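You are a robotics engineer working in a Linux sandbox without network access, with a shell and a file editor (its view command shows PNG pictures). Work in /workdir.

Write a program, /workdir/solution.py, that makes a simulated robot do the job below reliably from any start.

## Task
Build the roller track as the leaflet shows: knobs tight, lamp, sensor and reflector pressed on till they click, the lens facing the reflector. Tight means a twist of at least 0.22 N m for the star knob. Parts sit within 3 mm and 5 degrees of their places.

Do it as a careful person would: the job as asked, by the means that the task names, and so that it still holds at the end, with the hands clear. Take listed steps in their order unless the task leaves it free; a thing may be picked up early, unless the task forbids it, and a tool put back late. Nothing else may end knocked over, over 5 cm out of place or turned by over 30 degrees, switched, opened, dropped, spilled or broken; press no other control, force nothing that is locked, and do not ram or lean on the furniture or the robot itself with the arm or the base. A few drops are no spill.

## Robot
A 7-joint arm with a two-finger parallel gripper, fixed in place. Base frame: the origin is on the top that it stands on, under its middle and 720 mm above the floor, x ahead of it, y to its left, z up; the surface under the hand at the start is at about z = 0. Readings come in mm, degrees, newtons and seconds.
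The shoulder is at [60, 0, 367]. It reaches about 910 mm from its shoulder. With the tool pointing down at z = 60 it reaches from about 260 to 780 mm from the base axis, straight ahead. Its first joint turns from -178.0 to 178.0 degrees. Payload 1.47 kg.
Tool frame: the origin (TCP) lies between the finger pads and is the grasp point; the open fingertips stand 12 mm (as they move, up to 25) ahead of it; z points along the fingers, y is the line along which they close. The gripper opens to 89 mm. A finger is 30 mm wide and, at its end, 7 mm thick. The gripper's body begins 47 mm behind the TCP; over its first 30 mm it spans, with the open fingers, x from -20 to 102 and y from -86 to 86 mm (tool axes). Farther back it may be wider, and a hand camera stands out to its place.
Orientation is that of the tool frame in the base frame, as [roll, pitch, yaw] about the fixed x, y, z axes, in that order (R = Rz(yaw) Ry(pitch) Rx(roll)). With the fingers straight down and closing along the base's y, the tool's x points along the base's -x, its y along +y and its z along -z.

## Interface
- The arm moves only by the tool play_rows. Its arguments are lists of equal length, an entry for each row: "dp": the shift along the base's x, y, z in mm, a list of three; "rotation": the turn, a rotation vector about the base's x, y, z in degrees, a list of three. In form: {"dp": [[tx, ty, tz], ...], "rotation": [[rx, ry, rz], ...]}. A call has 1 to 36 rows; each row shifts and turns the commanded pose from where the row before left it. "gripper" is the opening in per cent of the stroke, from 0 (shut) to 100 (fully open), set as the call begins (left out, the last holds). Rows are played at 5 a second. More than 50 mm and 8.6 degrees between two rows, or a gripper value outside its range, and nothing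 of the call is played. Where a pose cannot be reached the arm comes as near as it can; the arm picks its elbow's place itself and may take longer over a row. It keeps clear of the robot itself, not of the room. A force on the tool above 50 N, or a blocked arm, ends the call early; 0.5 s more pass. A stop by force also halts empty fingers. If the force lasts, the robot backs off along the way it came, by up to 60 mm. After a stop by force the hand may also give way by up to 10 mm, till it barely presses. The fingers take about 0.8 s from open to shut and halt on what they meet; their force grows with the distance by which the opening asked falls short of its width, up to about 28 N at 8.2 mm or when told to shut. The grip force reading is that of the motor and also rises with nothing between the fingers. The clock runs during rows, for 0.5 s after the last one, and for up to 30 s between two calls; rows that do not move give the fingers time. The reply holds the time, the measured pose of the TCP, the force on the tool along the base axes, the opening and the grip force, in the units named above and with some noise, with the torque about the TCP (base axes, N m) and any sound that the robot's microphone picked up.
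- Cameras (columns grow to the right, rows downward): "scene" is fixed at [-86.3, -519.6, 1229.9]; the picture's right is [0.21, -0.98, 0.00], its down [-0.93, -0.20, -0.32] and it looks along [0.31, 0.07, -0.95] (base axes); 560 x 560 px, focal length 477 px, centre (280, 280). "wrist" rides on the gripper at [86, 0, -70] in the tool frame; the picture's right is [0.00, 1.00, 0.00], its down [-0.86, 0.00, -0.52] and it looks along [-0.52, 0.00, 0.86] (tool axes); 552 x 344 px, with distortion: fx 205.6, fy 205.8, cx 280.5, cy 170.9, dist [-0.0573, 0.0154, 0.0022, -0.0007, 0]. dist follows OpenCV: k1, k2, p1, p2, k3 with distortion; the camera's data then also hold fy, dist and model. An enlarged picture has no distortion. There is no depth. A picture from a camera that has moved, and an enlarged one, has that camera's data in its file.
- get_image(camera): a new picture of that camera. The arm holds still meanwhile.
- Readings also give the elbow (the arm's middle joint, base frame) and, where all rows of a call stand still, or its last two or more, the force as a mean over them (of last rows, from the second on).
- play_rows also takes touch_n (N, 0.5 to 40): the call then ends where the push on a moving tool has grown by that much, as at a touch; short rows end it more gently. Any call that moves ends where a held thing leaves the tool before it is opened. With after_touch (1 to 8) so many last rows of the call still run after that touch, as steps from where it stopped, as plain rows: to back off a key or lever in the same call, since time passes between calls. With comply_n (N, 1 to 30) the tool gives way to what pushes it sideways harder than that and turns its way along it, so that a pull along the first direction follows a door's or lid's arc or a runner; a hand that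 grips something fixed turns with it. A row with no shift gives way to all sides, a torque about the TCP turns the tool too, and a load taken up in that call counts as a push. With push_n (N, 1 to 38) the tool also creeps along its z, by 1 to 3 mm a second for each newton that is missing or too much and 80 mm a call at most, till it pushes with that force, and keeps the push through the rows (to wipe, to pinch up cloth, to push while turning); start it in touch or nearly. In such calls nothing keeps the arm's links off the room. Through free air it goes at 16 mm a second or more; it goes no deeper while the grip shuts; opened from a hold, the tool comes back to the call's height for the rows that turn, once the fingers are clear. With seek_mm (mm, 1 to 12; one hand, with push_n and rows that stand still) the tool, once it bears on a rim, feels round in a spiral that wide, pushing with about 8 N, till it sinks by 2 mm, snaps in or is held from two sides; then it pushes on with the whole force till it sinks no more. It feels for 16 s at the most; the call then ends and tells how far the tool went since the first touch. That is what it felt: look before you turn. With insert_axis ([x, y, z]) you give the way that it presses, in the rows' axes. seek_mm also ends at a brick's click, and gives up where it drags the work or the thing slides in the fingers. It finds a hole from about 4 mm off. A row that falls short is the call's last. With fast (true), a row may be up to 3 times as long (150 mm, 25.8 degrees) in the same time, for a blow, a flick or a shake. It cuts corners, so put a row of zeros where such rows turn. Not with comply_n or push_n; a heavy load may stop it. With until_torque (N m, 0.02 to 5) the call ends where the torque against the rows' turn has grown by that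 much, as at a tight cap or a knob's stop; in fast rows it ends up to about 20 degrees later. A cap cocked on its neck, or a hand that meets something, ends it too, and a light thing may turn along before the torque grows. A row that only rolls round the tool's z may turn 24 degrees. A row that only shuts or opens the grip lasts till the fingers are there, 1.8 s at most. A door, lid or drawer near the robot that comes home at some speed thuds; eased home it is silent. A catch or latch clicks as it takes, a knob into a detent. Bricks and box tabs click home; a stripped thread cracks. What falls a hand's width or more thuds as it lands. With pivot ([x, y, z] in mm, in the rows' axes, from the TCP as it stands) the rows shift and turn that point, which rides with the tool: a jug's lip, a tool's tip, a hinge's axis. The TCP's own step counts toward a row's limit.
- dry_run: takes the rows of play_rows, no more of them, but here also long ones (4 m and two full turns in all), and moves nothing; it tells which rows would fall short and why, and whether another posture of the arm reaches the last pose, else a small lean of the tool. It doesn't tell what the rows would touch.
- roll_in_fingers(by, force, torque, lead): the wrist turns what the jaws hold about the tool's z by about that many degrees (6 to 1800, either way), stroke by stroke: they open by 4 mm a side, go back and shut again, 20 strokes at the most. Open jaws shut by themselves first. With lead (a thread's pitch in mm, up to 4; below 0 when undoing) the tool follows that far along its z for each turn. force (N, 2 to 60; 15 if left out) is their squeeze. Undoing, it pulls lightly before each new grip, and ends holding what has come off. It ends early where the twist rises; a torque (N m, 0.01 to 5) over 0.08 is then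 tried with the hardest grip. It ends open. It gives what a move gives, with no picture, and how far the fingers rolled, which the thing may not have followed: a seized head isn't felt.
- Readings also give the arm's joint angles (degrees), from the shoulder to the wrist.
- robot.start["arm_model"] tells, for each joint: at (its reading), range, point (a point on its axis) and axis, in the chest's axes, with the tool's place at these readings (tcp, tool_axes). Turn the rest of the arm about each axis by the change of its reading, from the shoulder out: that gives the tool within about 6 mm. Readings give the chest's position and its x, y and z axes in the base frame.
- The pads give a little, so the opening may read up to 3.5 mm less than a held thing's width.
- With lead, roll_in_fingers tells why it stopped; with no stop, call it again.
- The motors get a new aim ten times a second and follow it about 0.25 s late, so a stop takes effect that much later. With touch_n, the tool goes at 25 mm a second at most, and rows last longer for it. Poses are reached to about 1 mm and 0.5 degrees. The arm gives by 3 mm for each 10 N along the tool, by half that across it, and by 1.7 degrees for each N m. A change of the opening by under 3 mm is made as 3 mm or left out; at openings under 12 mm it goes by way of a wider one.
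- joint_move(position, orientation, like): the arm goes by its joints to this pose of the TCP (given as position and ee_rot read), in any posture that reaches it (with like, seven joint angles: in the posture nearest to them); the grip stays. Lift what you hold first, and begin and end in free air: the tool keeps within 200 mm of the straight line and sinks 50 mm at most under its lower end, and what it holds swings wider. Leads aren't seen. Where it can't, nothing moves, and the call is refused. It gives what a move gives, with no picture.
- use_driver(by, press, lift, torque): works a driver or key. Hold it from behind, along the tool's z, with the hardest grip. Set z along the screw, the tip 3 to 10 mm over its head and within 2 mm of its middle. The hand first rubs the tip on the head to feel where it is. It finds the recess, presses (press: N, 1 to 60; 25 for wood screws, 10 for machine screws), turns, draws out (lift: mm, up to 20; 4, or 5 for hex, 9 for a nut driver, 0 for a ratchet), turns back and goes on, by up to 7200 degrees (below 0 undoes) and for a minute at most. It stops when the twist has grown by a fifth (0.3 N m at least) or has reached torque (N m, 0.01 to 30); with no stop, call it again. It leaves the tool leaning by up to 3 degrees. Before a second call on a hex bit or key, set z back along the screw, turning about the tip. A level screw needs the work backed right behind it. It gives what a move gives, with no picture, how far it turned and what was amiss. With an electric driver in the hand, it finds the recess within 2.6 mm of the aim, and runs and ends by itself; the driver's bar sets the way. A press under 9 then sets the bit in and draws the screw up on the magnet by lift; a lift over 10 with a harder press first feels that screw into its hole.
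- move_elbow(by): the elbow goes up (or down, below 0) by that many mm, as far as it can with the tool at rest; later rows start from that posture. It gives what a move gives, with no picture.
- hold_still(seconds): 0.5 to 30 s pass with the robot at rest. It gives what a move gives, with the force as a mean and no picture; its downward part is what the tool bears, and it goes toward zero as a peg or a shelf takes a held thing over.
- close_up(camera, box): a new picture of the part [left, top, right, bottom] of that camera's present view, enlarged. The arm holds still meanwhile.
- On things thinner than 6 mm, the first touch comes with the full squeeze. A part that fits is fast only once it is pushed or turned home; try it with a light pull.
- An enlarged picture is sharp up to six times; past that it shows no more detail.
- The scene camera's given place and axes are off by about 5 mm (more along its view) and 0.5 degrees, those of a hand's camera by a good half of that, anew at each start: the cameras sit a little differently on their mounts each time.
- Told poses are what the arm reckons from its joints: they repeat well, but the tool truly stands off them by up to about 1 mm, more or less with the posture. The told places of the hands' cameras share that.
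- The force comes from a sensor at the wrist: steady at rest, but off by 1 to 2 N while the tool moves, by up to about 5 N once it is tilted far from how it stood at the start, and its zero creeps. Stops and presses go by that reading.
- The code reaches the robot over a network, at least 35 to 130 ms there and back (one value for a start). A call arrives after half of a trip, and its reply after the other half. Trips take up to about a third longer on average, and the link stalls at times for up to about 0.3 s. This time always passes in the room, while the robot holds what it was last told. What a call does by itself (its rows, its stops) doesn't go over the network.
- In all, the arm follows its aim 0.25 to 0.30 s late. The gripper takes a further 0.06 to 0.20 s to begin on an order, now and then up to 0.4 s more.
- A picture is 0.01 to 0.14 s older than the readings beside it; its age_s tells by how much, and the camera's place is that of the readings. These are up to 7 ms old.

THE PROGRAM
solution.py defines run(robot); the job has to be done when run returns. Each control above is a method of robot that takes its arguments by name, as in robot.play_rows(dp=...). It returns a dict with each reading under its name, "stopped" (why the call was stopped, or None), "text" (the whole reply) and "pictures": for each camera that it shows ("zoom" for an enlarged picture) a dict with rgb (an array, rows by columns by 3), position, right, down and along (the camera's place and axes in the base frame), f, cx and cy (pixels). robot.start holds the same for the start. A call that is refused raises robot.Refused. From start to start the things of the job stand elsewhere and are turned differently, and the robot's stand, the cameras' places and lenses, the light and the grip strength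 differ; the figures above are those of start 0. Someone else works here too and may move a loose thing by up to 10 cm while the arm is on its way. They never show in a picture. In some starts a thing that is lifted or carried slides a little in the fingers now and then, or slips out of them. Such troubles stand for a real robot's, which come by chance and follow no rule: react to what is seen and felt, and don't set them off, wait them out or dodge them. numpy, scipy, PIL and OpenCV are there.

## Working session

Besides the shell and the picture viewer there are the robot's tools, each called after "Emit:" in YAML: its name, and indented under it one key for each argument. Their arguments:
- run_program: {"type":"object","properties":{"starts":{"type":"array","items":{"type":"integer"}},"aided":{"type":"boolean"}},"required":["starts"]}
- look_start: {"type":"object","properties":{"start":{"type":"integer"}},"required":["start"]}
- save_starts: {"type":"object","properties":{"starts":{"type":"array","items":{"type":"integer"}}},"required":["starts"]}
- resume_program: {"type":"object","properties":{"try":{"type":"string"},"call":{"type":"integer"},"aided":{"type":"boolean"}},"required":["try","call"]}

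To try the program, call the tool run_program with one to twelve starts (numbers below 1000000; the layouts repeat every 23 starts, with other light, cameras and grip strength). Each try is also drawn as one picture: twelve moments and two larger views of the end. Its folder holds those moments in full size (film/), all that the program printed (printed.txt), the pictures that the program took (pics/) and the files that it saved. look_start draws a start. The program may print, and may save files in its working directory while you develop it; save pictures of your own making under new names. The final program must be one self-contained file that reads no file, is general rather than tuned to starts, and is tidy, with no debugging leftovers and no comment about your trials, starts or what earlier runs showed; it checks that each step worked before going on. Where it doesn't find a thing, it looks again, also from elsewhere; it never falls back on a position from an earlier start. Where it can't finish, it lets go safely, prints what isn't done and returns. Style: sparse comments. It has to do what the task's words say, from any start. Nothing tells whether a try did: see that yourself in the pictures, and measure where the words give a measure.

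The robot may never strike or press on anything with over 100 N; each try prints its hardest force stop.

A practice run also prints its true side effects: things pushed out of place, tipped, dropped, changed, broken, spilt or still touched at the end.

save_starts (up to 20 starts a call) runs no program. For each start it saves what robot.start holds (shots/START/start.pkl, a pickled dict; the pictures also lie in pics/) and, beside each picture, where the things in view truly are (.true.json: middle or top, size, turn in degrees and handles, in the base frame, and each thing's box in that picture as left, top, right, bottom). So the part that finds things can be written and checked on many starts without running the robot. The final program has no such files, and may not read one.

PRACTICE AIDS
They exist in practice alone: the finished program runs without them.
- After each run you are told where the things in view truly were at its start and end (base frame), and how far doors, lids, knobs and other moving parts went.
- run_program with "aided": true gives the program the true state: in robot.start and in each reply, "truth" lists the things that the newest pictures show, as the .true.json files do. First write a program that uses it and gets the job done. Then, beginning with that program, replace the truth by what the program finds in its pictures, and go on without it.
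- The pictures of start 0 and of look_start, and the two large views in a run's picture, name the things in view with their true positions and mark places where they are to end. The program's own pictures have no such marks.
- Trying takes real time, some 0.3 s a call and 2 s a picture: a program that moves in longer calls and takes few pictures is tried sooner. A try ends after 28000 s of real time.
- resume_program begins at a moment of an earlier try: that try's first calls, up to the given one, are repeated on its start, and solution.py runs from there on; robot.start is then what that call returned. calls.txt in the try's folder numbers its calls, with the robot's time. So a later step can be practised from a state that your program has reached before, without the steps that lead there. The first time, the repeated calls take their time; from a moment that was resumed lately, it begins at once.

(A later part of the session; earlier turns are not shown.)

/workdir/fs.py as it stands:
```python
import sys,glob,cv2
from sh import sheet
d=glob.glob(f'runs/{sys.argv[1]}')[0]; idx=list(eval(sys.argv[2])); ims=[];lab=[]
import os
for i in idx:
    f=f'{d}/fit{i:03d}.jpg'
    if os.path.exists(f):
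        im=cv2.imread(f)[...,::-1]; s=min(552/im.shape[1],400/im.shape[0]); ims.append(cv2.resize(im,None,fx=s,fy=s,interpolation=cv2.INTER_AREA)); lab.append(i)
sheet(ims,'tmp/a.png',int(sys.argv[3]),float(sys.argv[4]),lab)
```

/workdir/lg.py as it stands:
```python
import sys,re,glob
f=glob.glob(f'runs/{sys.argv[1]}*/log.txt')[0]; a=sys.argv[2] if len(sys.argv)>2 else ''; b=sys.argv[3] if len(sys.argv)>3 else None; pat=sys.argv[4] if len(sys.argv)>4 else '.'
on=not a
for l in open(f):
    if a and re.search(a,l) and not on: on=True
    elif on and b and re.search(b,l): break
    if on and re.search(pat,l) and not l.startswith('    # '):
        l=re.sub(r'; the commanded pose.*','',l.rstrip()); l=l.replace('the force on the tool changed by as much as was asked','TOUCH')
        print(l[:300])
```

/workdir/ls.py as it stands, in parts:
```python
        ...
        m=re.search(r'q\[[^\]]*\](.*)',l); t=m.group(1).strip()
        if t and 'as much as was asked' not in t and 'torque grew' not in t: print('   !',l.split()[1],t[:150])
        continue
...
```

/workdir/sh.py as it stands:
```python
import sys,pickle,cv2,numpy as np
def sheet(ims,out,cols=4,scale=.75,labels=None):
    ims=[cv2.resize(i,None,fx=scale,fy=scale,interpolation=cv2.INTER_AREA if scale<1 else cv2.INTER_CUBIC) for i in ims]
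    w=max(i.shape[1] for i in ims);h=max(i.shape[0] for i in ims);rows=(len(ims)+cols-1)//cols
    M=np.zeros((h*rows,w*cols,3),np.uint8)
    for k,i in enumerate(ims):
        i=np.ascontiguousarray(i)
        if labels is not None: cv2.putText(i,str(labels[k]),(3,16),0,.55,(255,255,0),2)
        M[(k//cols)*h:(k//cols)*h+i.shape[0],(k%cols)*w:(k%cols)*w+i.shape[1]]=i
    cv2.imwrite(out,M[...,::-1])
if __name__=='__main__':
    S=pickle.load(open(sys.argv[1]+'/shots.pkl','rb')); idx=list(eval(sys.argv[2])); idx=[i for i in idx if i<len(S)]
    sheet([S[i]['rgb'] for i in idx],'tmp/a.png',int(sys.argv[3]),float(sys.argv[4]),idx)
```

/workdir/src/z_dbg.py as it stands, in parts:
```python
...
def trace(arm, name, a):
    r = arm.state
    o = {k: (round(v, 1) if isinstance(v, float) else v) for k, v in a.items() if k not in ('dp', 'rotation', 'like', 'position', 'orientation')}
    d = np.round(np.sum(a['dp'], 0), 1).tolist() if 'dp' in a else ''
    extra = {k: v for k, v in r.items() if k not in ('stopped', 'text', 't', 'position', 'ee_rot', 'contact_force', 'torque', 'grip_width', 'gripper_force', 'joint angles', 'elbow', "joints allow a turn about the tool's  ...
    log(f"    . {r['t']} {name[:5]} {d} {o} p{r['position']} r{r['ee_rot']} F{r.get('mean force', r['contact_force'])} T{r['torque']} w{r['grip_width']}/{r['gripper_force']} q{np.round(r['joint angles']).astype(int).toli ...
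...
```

```bash
cd /workdir && python3 - <<'EOF'
s=open('ls.py').read()
s=s.replace("if t and 'as much","if t and 'move_' not in l and 'as much")
s=s.replace("    l=re.sub(r'(\\d","    if l.startswith('  known'): print(' known',len(re.findall(r\"\\('\",l))); continue\n    l=re.sub(r'(\\d")
open('ls.py','w').write(s)
EOF
python3 ls.py 015_start0 'STEP 7' | head -30; python3 lg.py 015_start0 'STEP 6' 'TROUBLE' | cut -c1-250; python3 fs.py 015_start0 '[32,37,75,80,92,101,25,82]' 4 0.62
```

```text
STEP 7 guide rail calls 346 t 561.5
 grasp guide rail cost 20.2 hold [0. -20. 14.] open 13 direct True z [-0.59 0. -0.81]
 sight#101 guide rail [355.8 -371. 11. ] moved [0.6 0.1 0. 0. 0. -0.1] score 0.83
TROUBLE the fingers met something
 known 9
 grasp guide rail cost 24.4 hold [0. -20. 14.] open 13 direct True z [-0.59 0.01 -0.81]
 sight#106 guide rail [355.7 -371. 11. ] moved [0. -0.1 0. 0. 0. -0. ] score 0.84
TROUBLE the fingers met something
 known 9
 grasp guide rail cost 26.5 hold [0. -20. 14.] open 13 direct True z [-0.59 0.01 -0.81]
 sight#111 guide rail [355.7 -370.6 11. ] moved [-0.4 0.1 0. 0. 0. 0.1] score 0.81
TROUBLE the fingers met something
 known 9
 grasp guide rail cost 26.6 hold [-25. -20. 14.] open 13 direct False z [-0.59 0. -0.81]
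 sight#116 guide rail [355.8 -370.9 11. ] moved [0.4 0.1 0. 0. 0. -0.1] score 0.85
TROUBLE the fingers met something
 known 9
 grasp guide rail cost 26.1 hold [-25. -20. 14.] open 13 direct False z [-0.59 0.01 -0.81]
 sight#121 guide rail [355.8 -370.9 11. ] moved [0. 0. 0. 0. 0. 0.] score 0.00
TROUBLE the guide rail isn't where it was
 known 9
 grasp guide rail cost 26.5 hold [-25. -20. 14.] open 13 direct False z [-0.59 0.01 -0.81]
 sight#126 guide rail [355.8 -370.9 11. ] moved [0. 0. 0. 0. 0. 0.] score 0.00
TROUBLE the guide rail isn't where it was
 known 9
 grasp guide rail cost 26.5 hold [-25. -20. 14.] open 13 direct False z [-0.59 0.01 -0.81]
 sight#131 guide rail [355.8 -370.9 11. ] moved [0. 0. 0. 0. 0. 0.] score 0.00
TROUBLE the guide rail isn't where it was
Traceback (most recent call last):
STEP 6 guide rail calls 310 t 492.4
  grasp guide rail cost 18.4 hold [  0. -20.  14.] open 13 direct True z [-0.59  0.01 -0.81]
    . 502.6 play_ [161.9 98.6 -25.0] {'gripper': 14.6} p[394.8 -371.4 94.7] r[144.1 -0.3 -90.3] F[-0.4 0.1 -0.9] T[0.0 0.14 -0.01] w12.8/0.1 q[-34 47 -6 90 -18 73 61]
    . 503.8 hold_  {'seconds': 0.5} p[394.8 -371.4 94.7] r[144.2 -0.2 -90.3] F[-0.42 0.11 -0.94] T[-0.02 0.13 0.0] w12.8/0.1 q[-34 47 -6 90 -18 73 61]
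  sight guide rail [ 355.7 -370.4   11. ] moved [-0.4 -0.4  0.   0.   0.   0.1] score 0.81
  grasp guide rail cost 19.8 hold [  0. -20.  14.] open 13 direct True z [-0.59  0.   -0.81]
    . 510.9 play_ [-0.0 0.7 0.6] {'gripper': 14.6} p[394.7 -370.6 95.8] r[143.7 -0.3 -90.8] F[-0.3 0.5 -0.9] T[-0.04 0.15 0.03] w12.8/0.0 q[-34 47 -6 89 -18 74 62]
    . 513.0 play_ [-17.6 0.0 -24.7] {'touch_n': 6} p[376.9 -370.8 71.0] r[144.0 0.3 -90.3] F[-0.5 0.5 -1.1] T[-0.04 0.16 0.02] w12.8/0.1 q[-35 48 -6 93 -18 69 61]
    . 515.2 play_ [-26.2 0.4 -36.3] {'touch_n': 6} p[363.2 -370.7 49.6] r[144.1 0.3 -90.2] F[1.2 0.3 -2.2] T[-0.02 0.14 -0.01] w12.5/0.0 q[-35 49 -7 96 -19 66 62] stopped in row 5: TOUCH
```

View /workdir/tmp/a.png

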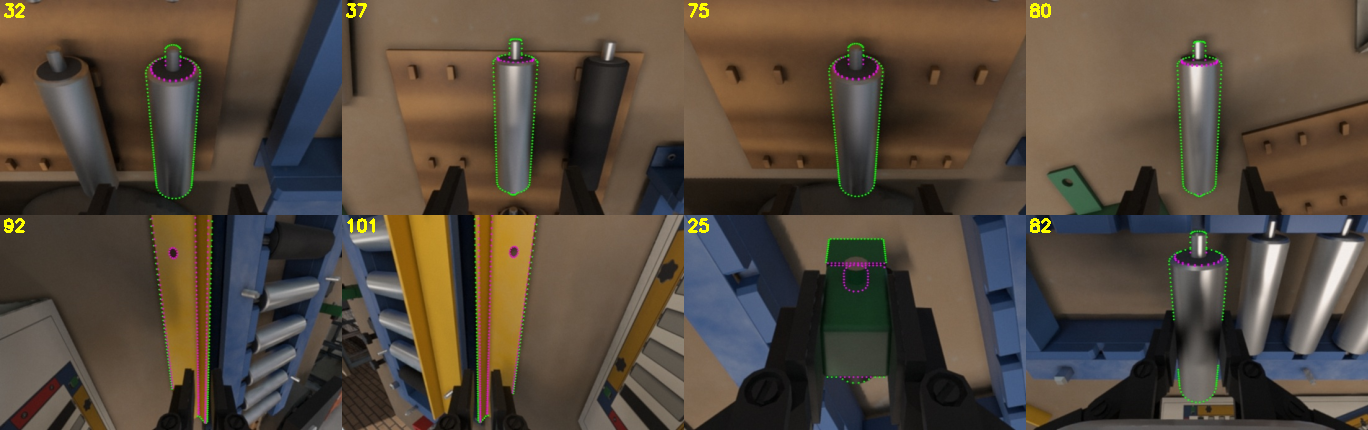

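```bash
cd /workdir && python3 ls.py 015_start1 | cut -c1-150 | grep -v "H0.* 0\.[6-9]\|H0.* 1\.0" | head -130
```

```text
 known 16
 frame [282.9 -290.9] -89.9
STEP 0 steel roller calls 58 t 83.6
 grasp brake roller cost 2.3 hold [0. 0. 0.] open 39 direct False z [0. 0. -1.]
 sight#24 brake roller [297.3 -321.1 13.7] moved [0.4 -0.2 -1.3 0. -1.6 -0.1] score 0.85
 grasp reflector cost 1.1 hold [0. 0.1 41. ] open 18 direct False z [0. 0. -1.]
 sight#26 reflector [258.5 -447.7 27. ] moved [0.8 -0.1 -0. 0. 0. -1.4] score 0.51
 grasp steel roller cost 4.0 hold [0. 0. 0.] open 52 direct True z [-0.21 0. -0.98]
 sight#28 steel roller [244.9 -29.6 21.5] moved [0.7 0.1 1.5 0. 0.4 0.3] score 0.58
 touch [-0.3 -0.8 7.6]
 felt [-0.8 -0.0 -0.0]
 confirm#31 steel roller off [-0.5 0.6 0. 0. 0. -0. ] quality 0.74 tones 0.79
STEP 1 steel roller calls 111 t 171.7
 grasp steel roller cost 2.7 hold [0. 0. 0.] open 52 direct True z [-0.21 0. -0.98]
 sight#32 steel roller [245. 32.5 21.5] moved [0.3 0.4 0.4 0. 0.8 0.2] score 0.62
 touch [-0.4 -0.2 0.2 ]
 confirm#35 steel roller off [-0.5 -0.2 0. 0. 0. -0. ] quality 0.72 tones 0.81
STEP 2 steel roller calls 132 t 202.7
 grasp steel roller cost 3.3 hold [0. 0. 0.] open 52 direct True z [-0.14 0.02 -0.99]
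 sight#36 steel roller [386.5 30. 21.3] moved [-0.8 -0.1 -0.3 0. 0.5 0.3] score 0.34
TROUBLE the steel roller isn't where it was
 known 14
 grasp steel roller cost 3.2 hold [0. 0. 0.] open 52 direct True z [-0.14 0.03 -0.99]
 sight#41 steel roller [386.8 31.1 21.4] moved [1.3 -1.1 0.8 0.1 3.7 1.8] score 0.43
  hand#43 H0 -0.3 -0.9 0. -0.5 0.54
 touch [-0.0 -0.2 6.6]
 felt [0.5 -0.1 -0.0]
 confirm#44 steel roller off [1.6 -0.3 0. 0. 0. 0.1] quality 0.82 tones 0.76
STEP 3 steel roller calls 167 t 254.7
 grasp steel roller cost 2.7 hold [0. 0. 0.] open 52 direct True z [-0.1 -0. -0.99]
 sight#45 steel roller [244.9 94.7 21.2] moved [0.6 0.3 0.3 -0. 1.7 -0.1] score 0.47
   ! 271.9 stopped in row 8: the held thing left the tool; the commanded pose is now the measured one {'stopped in row 8': 'the held thing left the to
TROUBLE the steel roller slipped out
 known 13
 grasp steel roller cost 1.6 hold [0. 0. 0.] open 52 direct True z [0. 0. -1.]
 sight#50 steel roller [268.5 136.7 21.6] moved [-1.3 0.6 3. 0.4 -4.7 -3. ] score 0.29
TROUBLE the steel roller isn't where it was
 known 13
 grasp steel roller cost 2.4 hold [0. 0. 0.] open 52 direct True z [0. 0. -1.]
 sight#55 steel roller [268.5 138.1 19.8] moved [1.7 -1.2 3.3 0. 3.8 -1. ] score 0.44
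 touch [-0.3 -0.0 0.5]
 confirm#58 steel roller off [0.1 0.2 0. 0. 0. -0. ] quality 0.78 tones 0.70
STEP 4 steel roller calls 219 t 334.8
 grasp steel roller cost 0.7 hold [0. 0. 0.] open 52 direct True z [0. 0. -1.]
 sight#59 steel roller [551.6 84.1 15.5] moved [-1.1 0.6 1.6 0. -0.9 -0.3] score 0.55
  hand#61 H0 0.2 0.2 -0.3 0.4 0.59
 touch [-0.5 -0.0 0.4]
 confirm#62 steel roller off [-0.9 -1. 0. 0. 0. -0.1] quality 0.78 tones 0.74
STEP 5 brake roller calls 240 t 374.0
 grasp brake roller cost 0.7 hold [0. 0. 0.] open 52 direct True z [0. 0. -1.]
 sight#63 brake roller [84.5 -340.3 14.1] moved [-0.5 -0.9 -0.9 0. -1. 0.3] score 0.90
 touch [-0.0 -0.3 -0.1 ]
 confirm#66 brake roller off [-0.5 -0.4 0. 0. 0. 0.2] quality 0.89 tones 0.91
STEP 6 guide rail calls 261 t 405.0
 grasp guide rail cost 7.7 hold [0. -20. 14.] open 13 direct True z [-0.31 0.02 -0.95]
 sight#67 guide rail [421.8 -254. 11. ] moved [-0.4 -0.1 0. 0. 0. 0.1] score 0.93
 touch [0.9 -0.3 0.6 ]
 confirm#70 guide rail off [0.3 0.9 0. 0. 0. 0.1] quality 0.98 tones 0.99
STEP 7 guide rail calls 282 t 435.1
 grasp guide rail cost 5.2 hold [0. -20. 14.] open 26 direct True z [-0.03 -0.1 -0.99]
 sight#71 guide rail [465.9 -578.6 11. ] moved [-0.6 0.3 0. 0. 0. 0.2] score 1.00
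 touch [0.4 -0.2 0.7]
 confirm#74 guide rail off [-0.1 -0.6 0. 0. 0. 0.1] quality 1.00 tones 0.99
STEP 8 star knob calls 303 t 468.3
 grasp star knob cost 0.6 hold [0. 0. 28.] open 44 direct True z [0. 0. -1.]
 sight#75 star knob [427.9 -455.1 17.5] moved [0.2 0.4 0. 0. 0. 0.5] score 0.97
 touch [0.0 -0.3 6.6]
 confirm#78 star knob off [3.2 0.2 0. 0. 0. 7.9] quality 0.50 tones 0.77
STEP 9 star knob calls 329 t 514.6
 grasp star knob cost 0.5 hold [0. 0. 28.] open 52 direct True z [0. 0. -1.]
 sight#79 star knob [260.1 -648.6 17.5] moved [-0.8 0.1 0. 0. 0. -0.8] score 0.93
 touch [-0.3 -0.8 5.7]
 confirm#82 star knob off [3. -1.1 0. 0. 0. -9.9] quality 0.55 tones 0.77
STEP 10 star knob calls 354 t 558.8
 grasp star knob cost 1.6 hold [0. 0. 28.] open 52 direct True z [-0.04 -0.1 -0.99]
 sight#83 star knob [235.2 -718. 17.5] moved [-0.3 0.8 0. 0. 0. 0.4] score 0.94
 touch [0.2 -0.3 10.9 ]
   ! 590.5 stopped in row 6: the force on the tool passed its limit at 67 N (the readings are from after the stop); the commanded pose is now the meas
 felt [0.3 -2.4 -2.2]
   ! 597.4 {'stops so far': '1 the hardest at 67 N'}
   ! 599.1 {'stops so far': '1 the hardest at 67 N'}
   ! 602.0 {'stops so far': '1 the hardest at 67 N'}
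   ! 602.8 {'stops so far': '1 the hardest at 67 N'}
   ! 604.1 {'stops so far': '1 the hardest at 67 N'}
   ! 605.2 {'stops so far': '1 the hardest at 67 N'}
   ! 607.1 {'stops so far': '1 the hardest at 67 N'}
   ! 608.2 {'stops so far': '1 the hardest at 67 N'}
 confirm#86 star knob off [4.4 -2.7 0. 0. 0. 2.8] quality 0.38 tones 0.80
STEP 11 star knob calls 380 t 608.2
 grasp star knob cost 1.8 hold [0. 0. 28.] open 52 direct True z [-0.11 -0.18 -0.98]
   ! 612.8 {'stops so far': '1 the hardest at 67 N'}
   ! 614.0 {'stops so far': '1 the hardest at 67 N'}
 sight#87 star knob [80.4 -757.9 17.5] moved [-0.5 0.7 0. 0. 0. -0.3] score 0.96
   ! 615.5 {'stops so far': '1 the hardest at 67 N'}
   ! 617.5 {'stops so far': '1 the hardest at 67 N'}
   ! 620.1 {'stops so far': '1 the hardest at 67 N'}
   ! 621.4 {'stops so far': '1 the hardest at 67 N'}
   ! 623.7 {'stops so far': '1 the hardest at 67 N'}
   ! 624.9 {'stops so far': '1 the hardest at 67 N'}
   ! 628.9 {'stops so far': '1 the hardest at 67 N'}
   ! 630.0 {'stops so far': '1 the hardest at 67 N'}
   ! 631.1 {'stops so far': '1 the hardest at 67 N'}
   ! 632.0 {'stops so far': '1 the hardest at 67 N'}
 touch [0.2 -0.5 11.4]
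   ! 642.2 stopped in row 6: it sank and bears again or is held from two sides; the commanded pose is now the measured one {'the tool went since the f
 felt [-1.5 -0.2 6.2]
   ! 649.1 {'stops so far': '1 the hardest at 67 N'}
   ! 650.8 {'stops so far': '1 the hardest at 67 N'}
   ! 653.6 {'stops so far': '1 the hardest at 67 N'}
   ! 654.5 {'stops so far': '1 the hardest at 67 N'}
   ! 656.3 {'stops so far': '1 the hardest at 67 N'}
   ! 657.6 {'stops so far': '1 the hardest at 67 N'}
   ! 659.5 {'stops so far': '1 the hardest at 67 N'}
   ! 660.6 {'stops so far': '1 the hardest at 67 N'}
 confirm#90 star knob off [2.4 -3. 0. 0. 0. 9.8] quality 0.43 tones 0.70
STEP 12 end stop calls 406 t 660.6
 grasp end stop cost 10.0 hold [0. 0. 30.] open 46 direct False z [-0.02 -0.59 -0.81]
   ! 664.1 {'stops so far': '1 the hardest at 67 N'}
   ! 665.2 {'stops so far': '1 the hardest at 67 N'}
 sight#91 end stop [398.1 -745.3 22.5] moved [-0.6 0.7 0. 0. 0. 0. ] score 1.00
   ! 666.3 {'stops so far': '1 the hardest at 67 N'}
   ! 668.5 {'stops so far': '1 the hardest at 67 N'}
   ! 671.1 {'stops so far': '1 the hardest at 67 N'}
   ! 672.6 {'stops so far': '1 the hardest at 67 N'}
   ! 675.0 {'stops so far': '1 the hardest at 67 N'}
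   ! 676.1 {'stops so far': '1 the hardest at 67 N'}
   ! 681.7 {'stops so far': '1 the hardest at 67 N'}
   ! 687.9 {'stops so far': '1 the hardest at 67 N'}
   ! 689.8 {'stops so far': '1 the hardest at 67 N'}
   ! 695.8 {'stops so far': '1 the hardest at 67 N'}
```

```bash
cd /workdir && python3 ls.py 015_start2 | cut -c1-150 | grep -v "H0.* 0\.[6-9]\|H0.* 1\.0\|touch \[.* -\?[01]\.[0-9] *\]" | head -130
```

```text
 known 16
 frame [283.3 -290.5] -90.0
STEP 0 steel roller calls 58 t 78.5
 grasp end stop cost 0.7 hold [0. 0. 30.] open 46 direct False z [0. 0. -1.]
 sight#24 end stop [278.8 -276. 22.5] moved [1.1 -0. 0. 0. 0. 0.1] score 1.00
 grasp star knob cost 0.5 hold [0. 0. 28.] open 44 direct False z [0. 0. -1.]
 sight#26 star knob [268.1 -391.7 17.5] moved [0.5 1. 0. 0. 0. 1.1] score 0.98
 sight#27 star knob [268.1 -392.2 17.5] moved [-0.1 -0.4 0. 0. 0. -0.1] score 0.99
 grasp steel roller cost 0.1 hold [0. 0. 0.] open 52 direct True z [0. 0. -1.]
 sight#29 steel roller [102.2 -248. 15. ] moved [0.5 -0.2 1.1 0. -0.5 -0.2] score 0.79
 confirm#32 steel roller off [-0.9 0. 0. 0. 0. -0.8] quality 0.80 tones 0.74
STEP 1 steel roller calls 114 t 162.1
 grasp steel roller cost 20.5 hold [72. 0. 0.] open 17 direct False z [0. 0. -1.]
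 sight#33 steel roller [272.5 -78.3 15. ] moved [0.1 0.7 0.1 0. 0.9 0. ] score 0.46
   ! 191.6 stopped in row 17: the held thing left the tool; the commanded pose is now the measured one {'stopped in row 17': 'the held thing left the 
TROUBLE the steel roller slipped out
 known 15
 grasp steel roller cost 17.9 hold [-72. 0. 0.] open 17 direct False z [0.14 -0. -0.99]
 sight#39 steel roller [317.8 -377.9 14.8] moved [-0.1 -0. -0.2 -0. -3.3 0.3] score 0.58
  hand#40 H1 9.9 -0.4 -5.9 1. 0.73
 sight#41 steel roller [-11.1 -489.5 17.2] moved [1.1 5.2 2.2 0. -9.4 4.1] score 0.17
TROUBLE the steel roller isn't where it was
 known 15
 grasp steel roller cost 0.7 hold [0. 0. 0.] open 52 direct True z [0. 0. -1.]
 sight#46 steel roller [-11.9 -480.3 15.7] moved [2.9 -3. -4.7 -0. 0.8 0.8] score 0.56
 confirm#49 steel roller off [0.6 -0.2 0. 0. 0. -0.2] quality 0.84 tones 0.79
STEP 2 steel roller calls 185 t 284.9
 grasp steel roller cost 3.1 hold [0. 0. 0.] open 52 direct True z [-0.21 0. -0.98]
 sight#50 steel roller [245.6 32.8 21.2] moved [0.3 0.7 0.7 0. 0.8 0.1] score 0.49
 confirm#53 steel roller off [0.3 0.8 0. 0. 0. -0. ] quality 0.75 tones 0.77
STEP 3 steel roller calls 206 t 315.6
 grasp steel roller cost 2.5 hold [0. 0. 0.] open 52 direct True z [0. 0. -1.]
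 sight#54 steel roller [401.9 32.7 21.9] moved [1. 1.1 3.9 -0. 0.3 -0.3] score 0.47
 confirm#57 steel roller off [-0.5 -0.5 0. 0. 0. -0.2] quality 0.87 tones 0.78
STEP 4 steel roller calls 226 t 344.5
 grasp steel roller cost 0.2 hold [0. 0. 0.] open 52 direct True z [0. 0. -1.]
 sight#58 steel roller [473.4 167.9 15.1] moved [0.5 -0.3 -0.5 -0. -5.3 0. ] score 0.61
 confirm#61 steel roller off [0. -0.7 0. 0. 0. -0. ] quality 0.87 tones 0.81
STEP 5 brake roller calls 246 t 377.9
 grasp brake roller cost 0.9 hold [0. 0. 0.] open 52 direct True z [0. 0. -1.]
 sight#62 brake roller [402. -29.5 20.7] moved [0.4 0.8 -0.2 0. 1.5 0.3] score 0.82
 confirm#65 brake roller off [0.7 -0.4 0. 0. 0. 0. ] quality 0.95 tones 0.99
STEP 6 guide rail calls 266 t 406.9
 grasp guide rail cost 1.7 hold [0. -20. 14.] open 26 direct True z [0. 0. -1.]
 sight#66 guide rail [430.2 -579.6 11. ] moved [1.4 0.4 0. 0. 0. -0.1] score 0.97
 confirm#69 guide rail off [1. 0.9 0. 0. 0. -0.3] quality 1.00 tones 1.00
STEP 7 guide rail calls 286 t 438.3
 grasp guide rail cost 6.1 hold [0. -20. 14.] open 13 direct True z [-0.2 0.04 -0.98]
 sight#70 guide rail [429.7 -247.5 11. ] moved [-0.9 -0.1 0. 0. 0. -0.1] score 0.98
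 confirm#73 guide rail off [0.3 -0.1 0. 0. 0. -0. ] quality 1.00 tones 0.99
STEP 8 star knob calls 306 t 472.5
 grasp star knob cost 0.1 hold [0. 0. 28.] open 52 direct True z [0. 0. -1.]
 sight#74 star knob [14. -341.5 17.5] moved [-0.1 -0.2 0. 0. 0. -0.3] score 0.97
 touch [-0.7 -0.0 6.3]
 confirm#77 star knob off [3.1 -0.3 0. 0. 0. 1.2] quality 0.54 tones 0.78
STEP 9 star knob calls 332 t 516.6
 grasp star knob cost 0.4 hold [0. 0. 28.] open 52 direct True z [0. 0. -1.]
 sight#78 star knob [320.6 -553.9 17.5] moved [-0.1 0.7 0. 0. 0. -0.2] score 0.96
 touch [-0.6 -0.3 5.9]
 confirm#81 star knob off [2.6 -1.1 0. 0. 0. -9.3] quality 0.53 tones 0.76
STEP 10 star knob calls 357 t 559.2
 grasp star knob cost 0.4 hold [0. 0. 28.] open 52 direct True z [0. 0. -1.]
 sight#82 star knob [75.6 -571.2 17.5] moved [0.1 0.4 0. 0. 0. 0.2] score 0.94
 touch [0.0 -0.3 10.7 ]
   ! 588.8 stopped in row 6: it sank and bears again or is held from two sides; the commanded pose is now the measured one {'the tool went since the f
 felt [-0.4 -0.1 6.5]
 confirm#85 star knob off [2.9 -1.1 0. 0. 0. -10.3] quality 0.53 tones 0.77
STEP 11 star knob calls 383 t 606.2
 grasp star knob cost 5.4 hold [0. 0. 28.] open 52 direct True z [0.13 -0.4 -0.91]
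 sight#86 star knob [267.5 -787.1 17.5] moved [1. -0.2 0. 0. 0. 0.4] score 1.00
 sight#87 star knob [267.2 -787. 17.5] moved [-0.1 0.3 0. 0. 0. 0.1] score 1.00
 touch [-0.8 -0.0 13.3]
   ! 641.1 stopped in row 6: it sank and bears again or is held from two sides; the commanded pose is now the measured one {'the tool went since the f
 felt [-0.0 0.8 6.9]
 confirm#90 star knob off [-1.7 1.6 0. 0. 0. 2.7] quality 0.21 tones 0.85
STEP 12 end stop calls 413 t 655.5
 grasp end stop cost 0.7 hold [0. 0. 30.] open 46 direct True z [0. 0. -1.]
 sight#91 end stop [103.3 -430.5 22.5] moved [-0.1 0.2 0. 0. 0. 0. ] score 1.00
 confirm#94 end stop off [0.1 -0.7 0. 0. 0. -0.1] quality 1.00 tones 1.00
STEP 13 reflector calls 433 t 686.0
 grasp reflector cost -0.0 hold [0. 0.1 41. ] open 31 direct True z [0. 0. -1.]
 sight#95 reflector [163.4 -558.9 27. ] moved [0.5 0. 0. 0. 0. 3.6] score 0.67
   ! 714.3 {'heard': 'snap'}
 confirm#98 reflector off [-0. 1.4 0. 0. 0. -0.1] quality 0.84 tones 0.76
STEP 14 light sensor calls 455 t 719.3
 grasp light sensor cost 1.6 hold [0. 0. 38.] open 44 direct True z [0.1 -0.03 -0.99]
 sight#99 light sensor [565.9 -528.6 25. ] moved [-2.2 2.2 0. 0. 0. 17.1] score 0.87
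 sight#100 light sensor [565.8 -528.4 25. ] moved [-0.1 0.1 0. 0. 0. -0.1] score 0.85
   ! 738.7 stopped in row 7: the held thing left the tool; the commanded pose is now the measured one {'heard': 'thud' 'stopped in row 7': 'the held t
TROUBLE the light sensor slipped out
 known 2
 grasp light sensor cost 3.8 hold [0. 0. 38.] open 44 direct True z [0.21 -0.02 -0.98]
 sight#106 light sensor [569. -556. 25.] moved [-0.5 0.6 0. 0. 0. -0.3] score 0.30
TROUBLE the light sensor isn't where it was
 known 2
 grasp light sensor cost 3.8 hold [0. 0. 38.] open 44 direct True z [0.21 -0.01 -0.98]
 sight#111 light sensor [569.3 -556.1 25. ] moved [-0.2 0.5 -0. 0. 0. -1.3] score 0.29
TROUBLE the light sensor isn't where it was
 known 2
 grasp light sensor cost 3.8 hold [0. 0. 38.] open 44 direct True z [0.21 -0.02 -0.98]
 sight#116 light sensor [569.2 -555.9 25. ] moved [-0.5 1.1 0. 0. 0. -1. ] score 0.29
TROUBLE the light sensor isn't where it was
 known 2
 grasp light sensor cost 3.8 hold [0. 0. 38.] open 44 direct True z [0.21 -0.02 -0.98]
 sight#121 light sensor [569.2 -556. 25. ] moved [-0.4 1.1 0. 0. 0. -0.5] score 0.31
TROUBLE the light sensor isn't where it was
 known 2
 grasp light sensor cost 3.8 hold [0. 0. 38.] open 44 direct True z [0.21 -0.02 -0.98]
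 sight#126 light sensor [569.3 -555.9 25. ] moved [-0. 1.1 0. 0. 0. -0.1] score 0.30
TROUBLE the light sensor isn't where it was
 known 2
 grasp light sensor cost 3.8 hold [0. 0. 38.] open 44 direct True z [0.21 -0.02 -0.98]
 sight#131 light sensor [569.2 -555.7 25. ] moved [0. 1.1 0. 0. 0. -1. ] score 0.31
TROUBLE the light sensor isn't where it was
Traceback (most recent call last):
<run_path>.Trouble: the light sensor isn't where it was
```

```bash
cd /workdir && sed -i "s/, 'mean force')}/, 'mean force', 'stops so far')}/" src/z_dbg.py && sed -i "s/if t and 'move_'/t=re.sub(r\"\\\\{'stops so far[^}]*\\\\}\",'',t)\n        if t and 'move_'/" ls.py && python3 lg.py 015_start1 'STEP 10' 'STEP 11' | sed -n '12,32p' | cut -c1-270; echo; python3 lg.py 015_start1 'STEP 3' 'TROUBLE' | tail -8| cut -c1-250;  echo; python3 lg.py 015_start2 'STEP 14' 'TROUBLE' | tail -6| cut -c1-250; echo; python3 lg.py 015_start2 'STEP 1 ' 'TROUBLE' | tail -10| cut -c1-250; python3 ls.py 015_start1 'STEP 12' | cut -c1-150
```

```text
    . 575.3 hold_  {'seconds': 0.5} p[235.3 -716.1 121.2] r[180.0 5.9 69.3] F[-0.53 -0.26 -0.08] T[0.02 -0.08 0.0] w33.6/24.2 q[-77 71 5 41 -9 64 -141]
  in hand star knob change [-0.3  0.4  0.6  0. ] score 0.94
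  in hand star knob change [-0.4  0.4  0.7  0.5] score 0.94
  in hand star knob change [-0.4  0.4  0.7  0.5] score 0.94
    . 580.5 play_ [-37.2 517.1 16.0] {} p[198.5 -199.6 137.0] r[180.0 5.6 59.9] F[-0.4 -0.5 -0.1] T[0.09 -0.05 -0.01] w33.6/24.2 q[-62 -21 11 176 -3 23 -108]
    . 581.6 hold_  {'seconds': 0.5} p[198.6 -199.8 137.2] r[180.0 5.6 59.9] F[-0.46 -0.34 -0.04] T[0.05 -0.04 -0.01] w33.6/24.1 q[-62 -21 11 176 -3 23 -108]
  in hand star knob change [-0.1 -0.2  0.2  0. ] score 0.96
  in hand star knob change [-0.2 -0.2  0.3  0.4] score 0.96
  in hand star knob change [-0.2 -0.2  0.3  0.4] score 0.96
    . 582.8 play_ [-0.4 0.9 -9.9] {} p[197.6 -198.9 127.1] r[179.9 6.2 59.9] F[-0.6 -0.3 0.1] T[0.06 -0.09 0.0] w33.6/23.7 q[-63 -18 13 177 -5 19 -106]
    . 583.7 play_ [0.6 0.0 -7.8] {} p[198.9 -199.0 119.7] r[179.9 6.2 59.9] F[-0.2 -0.2 0.0] T[0.04 -0.02 -0.01] w33.6/23.7 q[-65 -15 14 177 -7 16 -104]
    . 585.4 play_ [-0.7 0.1 -22.4] {'touch_n': 4} p[198.4 -199.0 113.3] r[179.9 6.2 59.9] F[-0.8 -0.6 0.1] T[0.04 -0.05 0.0] w33.6/23.6 q[-67 -13 16 176 -10 14 -103] stopped in row 5: TOUCH
  touch [ 0.21231567 -0.3051489  10.9702881 ]
    . 590.5 play_ [0.0 0.0 0.0] {'push_n': 9 'insert_axis': [0 0 -1] 'seek_mm': 4} p[198.6 -201.6 100.1] r[-179.7 5.8 60.7] F[-1.08 -0.47 7.6] T[0.05 -0.19 0.02] w34.0/24.1 q[-75 -8 20 175 -17 10 -99] stopped in row 6: the force on the tool passed its limit at 67 N (the
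  felt [ 0.31793543 -2.47212004 -2.24609275]
    . 597.4 play_ [-1.9 2.4 0.0] {'push_n': 5 'comply_n': 2 'insert_axis': [0 0 -1]} p[198.0 -200.1 98.7] r[-179.6 5.8 -179.8] F[-1.9 -2.6 7.8] T[0.07 0.01 0.0] w33.2/24.4 q[-75 -7 29 174 45 10 89]  {'stops so far': '1 the hardest at 67 N'}
    . 599.1 play_ [0.0 0.0 0.0] {'gripper': 53.9} p[197.9 -200.1 98.6] r[-179.6 5.8 -179.9] F[-0.19 -0.57 0.42] T[0.06 -0.02 -0.01] w48.1/0.0 q[-75 -6 29 174 45 10 89]  {'stops so far': '1 the hardest at 67 N'}
    . 602.0 play_ [-0.7 -2.1 0.0] {'fast': True} p[198.8 -202.7 98.0] r[179.8 5.9 60.6] F[-0.7 -2.5 6.2] T[-0.04 -0.18 -0.08] w48.3/0.7 q[-70 -6 12 175 -25 9 -94]  {'stops so far': '1 the hardest at 67 N'}
    . 602.8 play_ [-0.9 3.4 5.1] {} p[196.5 -197.4 102.0] r[-179.8 5.7 60.3] F[-0.3 -0.3 -0.1] T[0.06 -0.03 0.0] w48.1/0.0 q[-66 -9 10 176 -20 11 -96]  {'stops so far': '1 the hardest at 67 N'}
    . 604.1 play_ [0.0 0.0 0.0] {'gripper': 0.0} p[198.1 -198.4 102.7] r[-180.0 5.8 60.0] F[0.73 -0.51 1.78] T[-0.05 -0.14 0.01] w33.2/24.1 q[-66 -9 10 176 -20 11 -96]  {'stops so far': '1 the hardest at 67 N'}
    . 605.2 play_ [0.0 0.0 0.0] {'gripper': 47.2} p[196.6 -197.0 101.6] r[-180.0 5.8 60.0] F[0.08 -0.78 0.83] T[0.1 -0.04 -0.02] w42.0/0.1 q[-66 -9 11 176 -20 10 -96]  {'stops so far': '1 the hardest at 67 N'}

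    . 262.4 hold_  {'seconds': 0.5} p[254.2 94.1 112.0] r[-179.9 6.0 0.3] F[-0.36 -0.19 -0.06] T[-0.01 -0.07 -0.01] w52.1/0.0 q[9 -15 21 175 19 25 10]
  sight steel roller [244.9  94.7  21.2] moved [ 0.6  0.3  0.3 -0.   1.7 -0.1] score 0.47
  grasp steel roller cost 1.7 hold [0. 0. 0.] open 52 direct True z [-0.1  -0.   -0.99]
    . 263.8 play_ [0.2 0.6 0.4] {'gripper': 58.4} p[254.3 95.4 113.1] r[-179.9 6.0 -0.2] F[-0.1 -0.3 -0.1] T[0.05 -0.02 -0.02] w52.1/0.1 q[9 -15 21 175 19 26 11]
    . 265.8 play_ [-3.0 -0.7 -30.6] {'touch_n': 6} p[251.3 94.3 81.6] r[179.7 5.8 -0.2] F[-0.3 0.1 0.0] T[-0.02 -0.05 0.0] w52.1/0.1 q[7 -4 22 175 16 14 13]
    . 268.4 play_ [-4.7 0.4 -43.8] {'touch_n': 6} p[247.0 94.2 38.5] r[-180.0 6.2 0.3] F[-0.3 -0.2 0.2] T[0.04 -0.05 -0.01] w52.1/0.1 q[13 14 11 173 1 0 22]
    . 269.7 play_ [0.0 0.0 0.0] {'gripper': 0.0} p[246.6 94.8 38.6] r[-179.9 6.3 0.3] F[-0.72 1.57 0.62] T[0.08 0.02 -0.05] w30.0/23.9 q[13 13 11 173 1 0 22]
    . 271.9 play_ [0.0 0.0 75.0] {} p[246.3 93.7 111.2] r[-180.0 6.0 0.3] F[-0.4 -0.1 -0.4] T[0.0 -0.03 -0.01] w0.0/18.5 q[-3 -18 37 175 31 27 4] stopped in row 8: the held thing left the tool

    . 735.4 play_ [0.0 0.0 75.0] {} p[564.4 -530.4 124.2] r[-173.6 0.1 -90.6] F[-0.1 0.3 -0.6] T[-0.04 -0.02 0.0] w22.0/28.1 q[-46 68 -3 44 9 63 39]
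    . 736.4 hold_  {'seconds': 0.5} p[564.5 -530.4 124.6] r[-173.6 0.1 -90.6] F[-0.02 0.24 -0.46] T[-0.06 0.01 0.01] w22.0/27.6 q[-46 68 -3 44 9 63 39]
  in hand light sensor change [-0.1 -0.5 -1.7 -0. ] score 0.61
  in hand light sensor change [ 2.7 -0.5 -3.  -3.3] score 0.60
  in hand light sensor change [ 2.2 -0.5 -2.8 -2.7] score 0.62
    . 738.7 play_ [-367.4 71.9 12.7] {} p[449.6 -534.7 190.4] r[-175.6 1.4 -115.1] F[-0.4 0.1 -0.5] T[-0.01 -0.06 0.02] w0.0/22.4 q[-49 44 -8 78 11 56 54] stopped in row 7: the held thing left the tool

    . 177.8 play_ [-0.1 0.4 -1.4] {'gripper': 19.1} p[344.4 -74.9 108.9] r[-179.7 -0.2 3.5] F[-0.1 0.0 0.0] T[0.0 -0.01 0.0] w16.8/0.0 q[15 -2 -30 165 -2 17 -17]
    . 179.8 play_ [0.0 0.5 -30.1] {'touch_n': 6} p[344.3 -74.2 78.2] r[179.9 0.3 3.0] F[0.1 0.1 0.0] T[-0.02 0.02 0.0] w16.8/0.0 q[13 8 -23 163 17 10 -30]
    . 182.3 play_ [0.1 -0.2 -44.4] {'touch_n': 6} p[344.6 -74.4 34.8] r[179.9 -0.1 3.0] F[-0.2 -0.1 0.2] T[0.01 -0.02 0.01] w16.8/0.0 q[-6 20 0 160 34 0 -44]
    . 183.6 play_ [0.0 0.0 0.0] {'gripper': 0.0} p[344.4 -74.4 34.8] r[179.9 -0.1 3.1] F[-0.01 -0.02 0.22] T[-0.01 -0.05 0.02] w8.0/28.3 q[-6 20 0 160 34 0 -44]
    . 185.8 play_ [0.0 0.0 75.0] {} p[344.3 -74.7 109.0] r[179.8 -0.3 3.1] F[0.0 -0.1 -1.7] T[0.0 -0.09 0.01] w7.7/27.8 q[17 -2 -33 165 -4 16 -15]
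    . 186.9 hold_  {'seconds': 0.5} p[344.1 -74.6 109.2] r[179.9 -0.3 3.0] F[-0.09 -0.08 -1.68] T[0.03 -0.14 0.0] w7.7/28.0 q[17 -2 -32 165 -4 16 -15]
  in hand steel roller change [ 0.1  0.1 -0.4  0.5] score 0.68
  in hand steel roller change [-0.6 -0.1 -0.7  5. ] score 0.75
  in hand steel roller change [ -3.2   0.1   4.4 -10.2] score 0.38
    . 191.6 play_ [-369.4 -486.3 -25.8] {} p[195.6 -467.1 119.6] r[-179.9 0.6 -73.1] F[0.0 0.2 0.0] T[-0.02 0.0 0.0] w0.0/22.3 q[-28 34 -47 122 39 41 -28] stopped in row 17: the held thing left the tool
STEP 12 end stop calls 406 t 660.6
 grasp end stop cost 10.0 hold [0. 0. 30.] open 46 direct False z [-0.02 -0.59 -0.81]
 sight#91 end stop [398.1 -745.3 22.5] moved [-0.6 0.7 0. 0. 0. 0. ] score 1.00
  hand#92 H0 0. -0. -1.7 -0.9 1.00
 sight#93 end stop [92.8 -360.2 22.5] moved [0.3 0.2 0. 0. 0. -0.1] score 1.00
  hand#94 H0 -0.3 -0.4 -0.1 -0.1 1.00
  hand#95 H0 -0.2 0.4 0.2 -0.1 1.00
 touch [0.5 -0.2 -0.5]
 confirm#96 end stop off [0.4 -0.7 0. 0. 0. 0. ] quality 1.00 tones 1.00
STEP 13 reflector calls 443 t 725.6
 grasp reflector cost 2.0 hold [0. 0.1 41. ] open 31 direct True z [0. 0. -1.]
 sight#97 reflector [82.8 -491.3 27. ] moved [0.4 0.4 0. 0. 0. -0.1] score 0.75
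  hand#98 H0 -0.7 0. 0.1 -0. 0.60
  hand#99 H0 -1.3 -0.1 0.3 -0. 0.56
 touch [-0.6 -0.0 10.3]
   ! 762.1 stopped in row 6: it sank and bears again or is held from two sides; the commanded pose is now the measured one {'the tool went since the f
 felt [-1.2 -0.9 -0.7]
 confirm#100 reflector off [0. 1.6 0. 0. 0. 0.6] quality 0.74 tones 0.70
STEP 14 light sensor calls 465 t 766.4
 grasp light sensor cost 10.7 hold [0. 0. 36.] open 62 direct False z [0.1 -0. -0.99]
 sight#101 light sensor [160.6 -451.5 25. ] moved [0.1 -0.1 0. 0. 0. -1.8] score 0.86
  hand#102 H0 -0.5 0.5 0.3 0. 0.78
 sight#103 light sensor [93.5 -419.8 25. ] moved [0.1 -1.3 0. 0. 0. 2.2] score 0.85
  hand#104 H0 -0.1 -0.6 -0.1 -0. 0.64
  hand#105 H0 -0.7 -0.8 0.4 0. 0.60
 touch [-0.3 0.3 1.0]
   ! 832.3 {'heard': 'snap' 'stops so far': '1 the hardest at 67 N'}
 confirm#106 light sensor off [-0.1 0.3 0. 0. 0. 0. ] quality 0.92 tones 0.73
STEP 15 signal lamp calls 505 t 837.1
 grasp signal lamp cost -0.1 hold [0. 0. 28.] open 52 direct True z [0. 0. -1.]
 sight#107 signal lamp [151.8 -600.5 26.3] moved [0.2 0.6 0. 0. 0. 0. ] score 0.93
  hand#108 H0 0.6 -0.6 0.3 -0. 0.69
  hand#109 H0 0.7 -0.7 -0.6 0. 0.68
 touch [0.2 -0.1 1.5]
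   ! 867.6 {'heard': 'snap' 'stops so far': '1 the hardest at 67 N'}
 confirm#110 signal lamp off [-0.6 0.4 -0. 0. 0. -0.3] quality 0.97 tones 0.84
STEP 16 end calls 527 t 872.2
```

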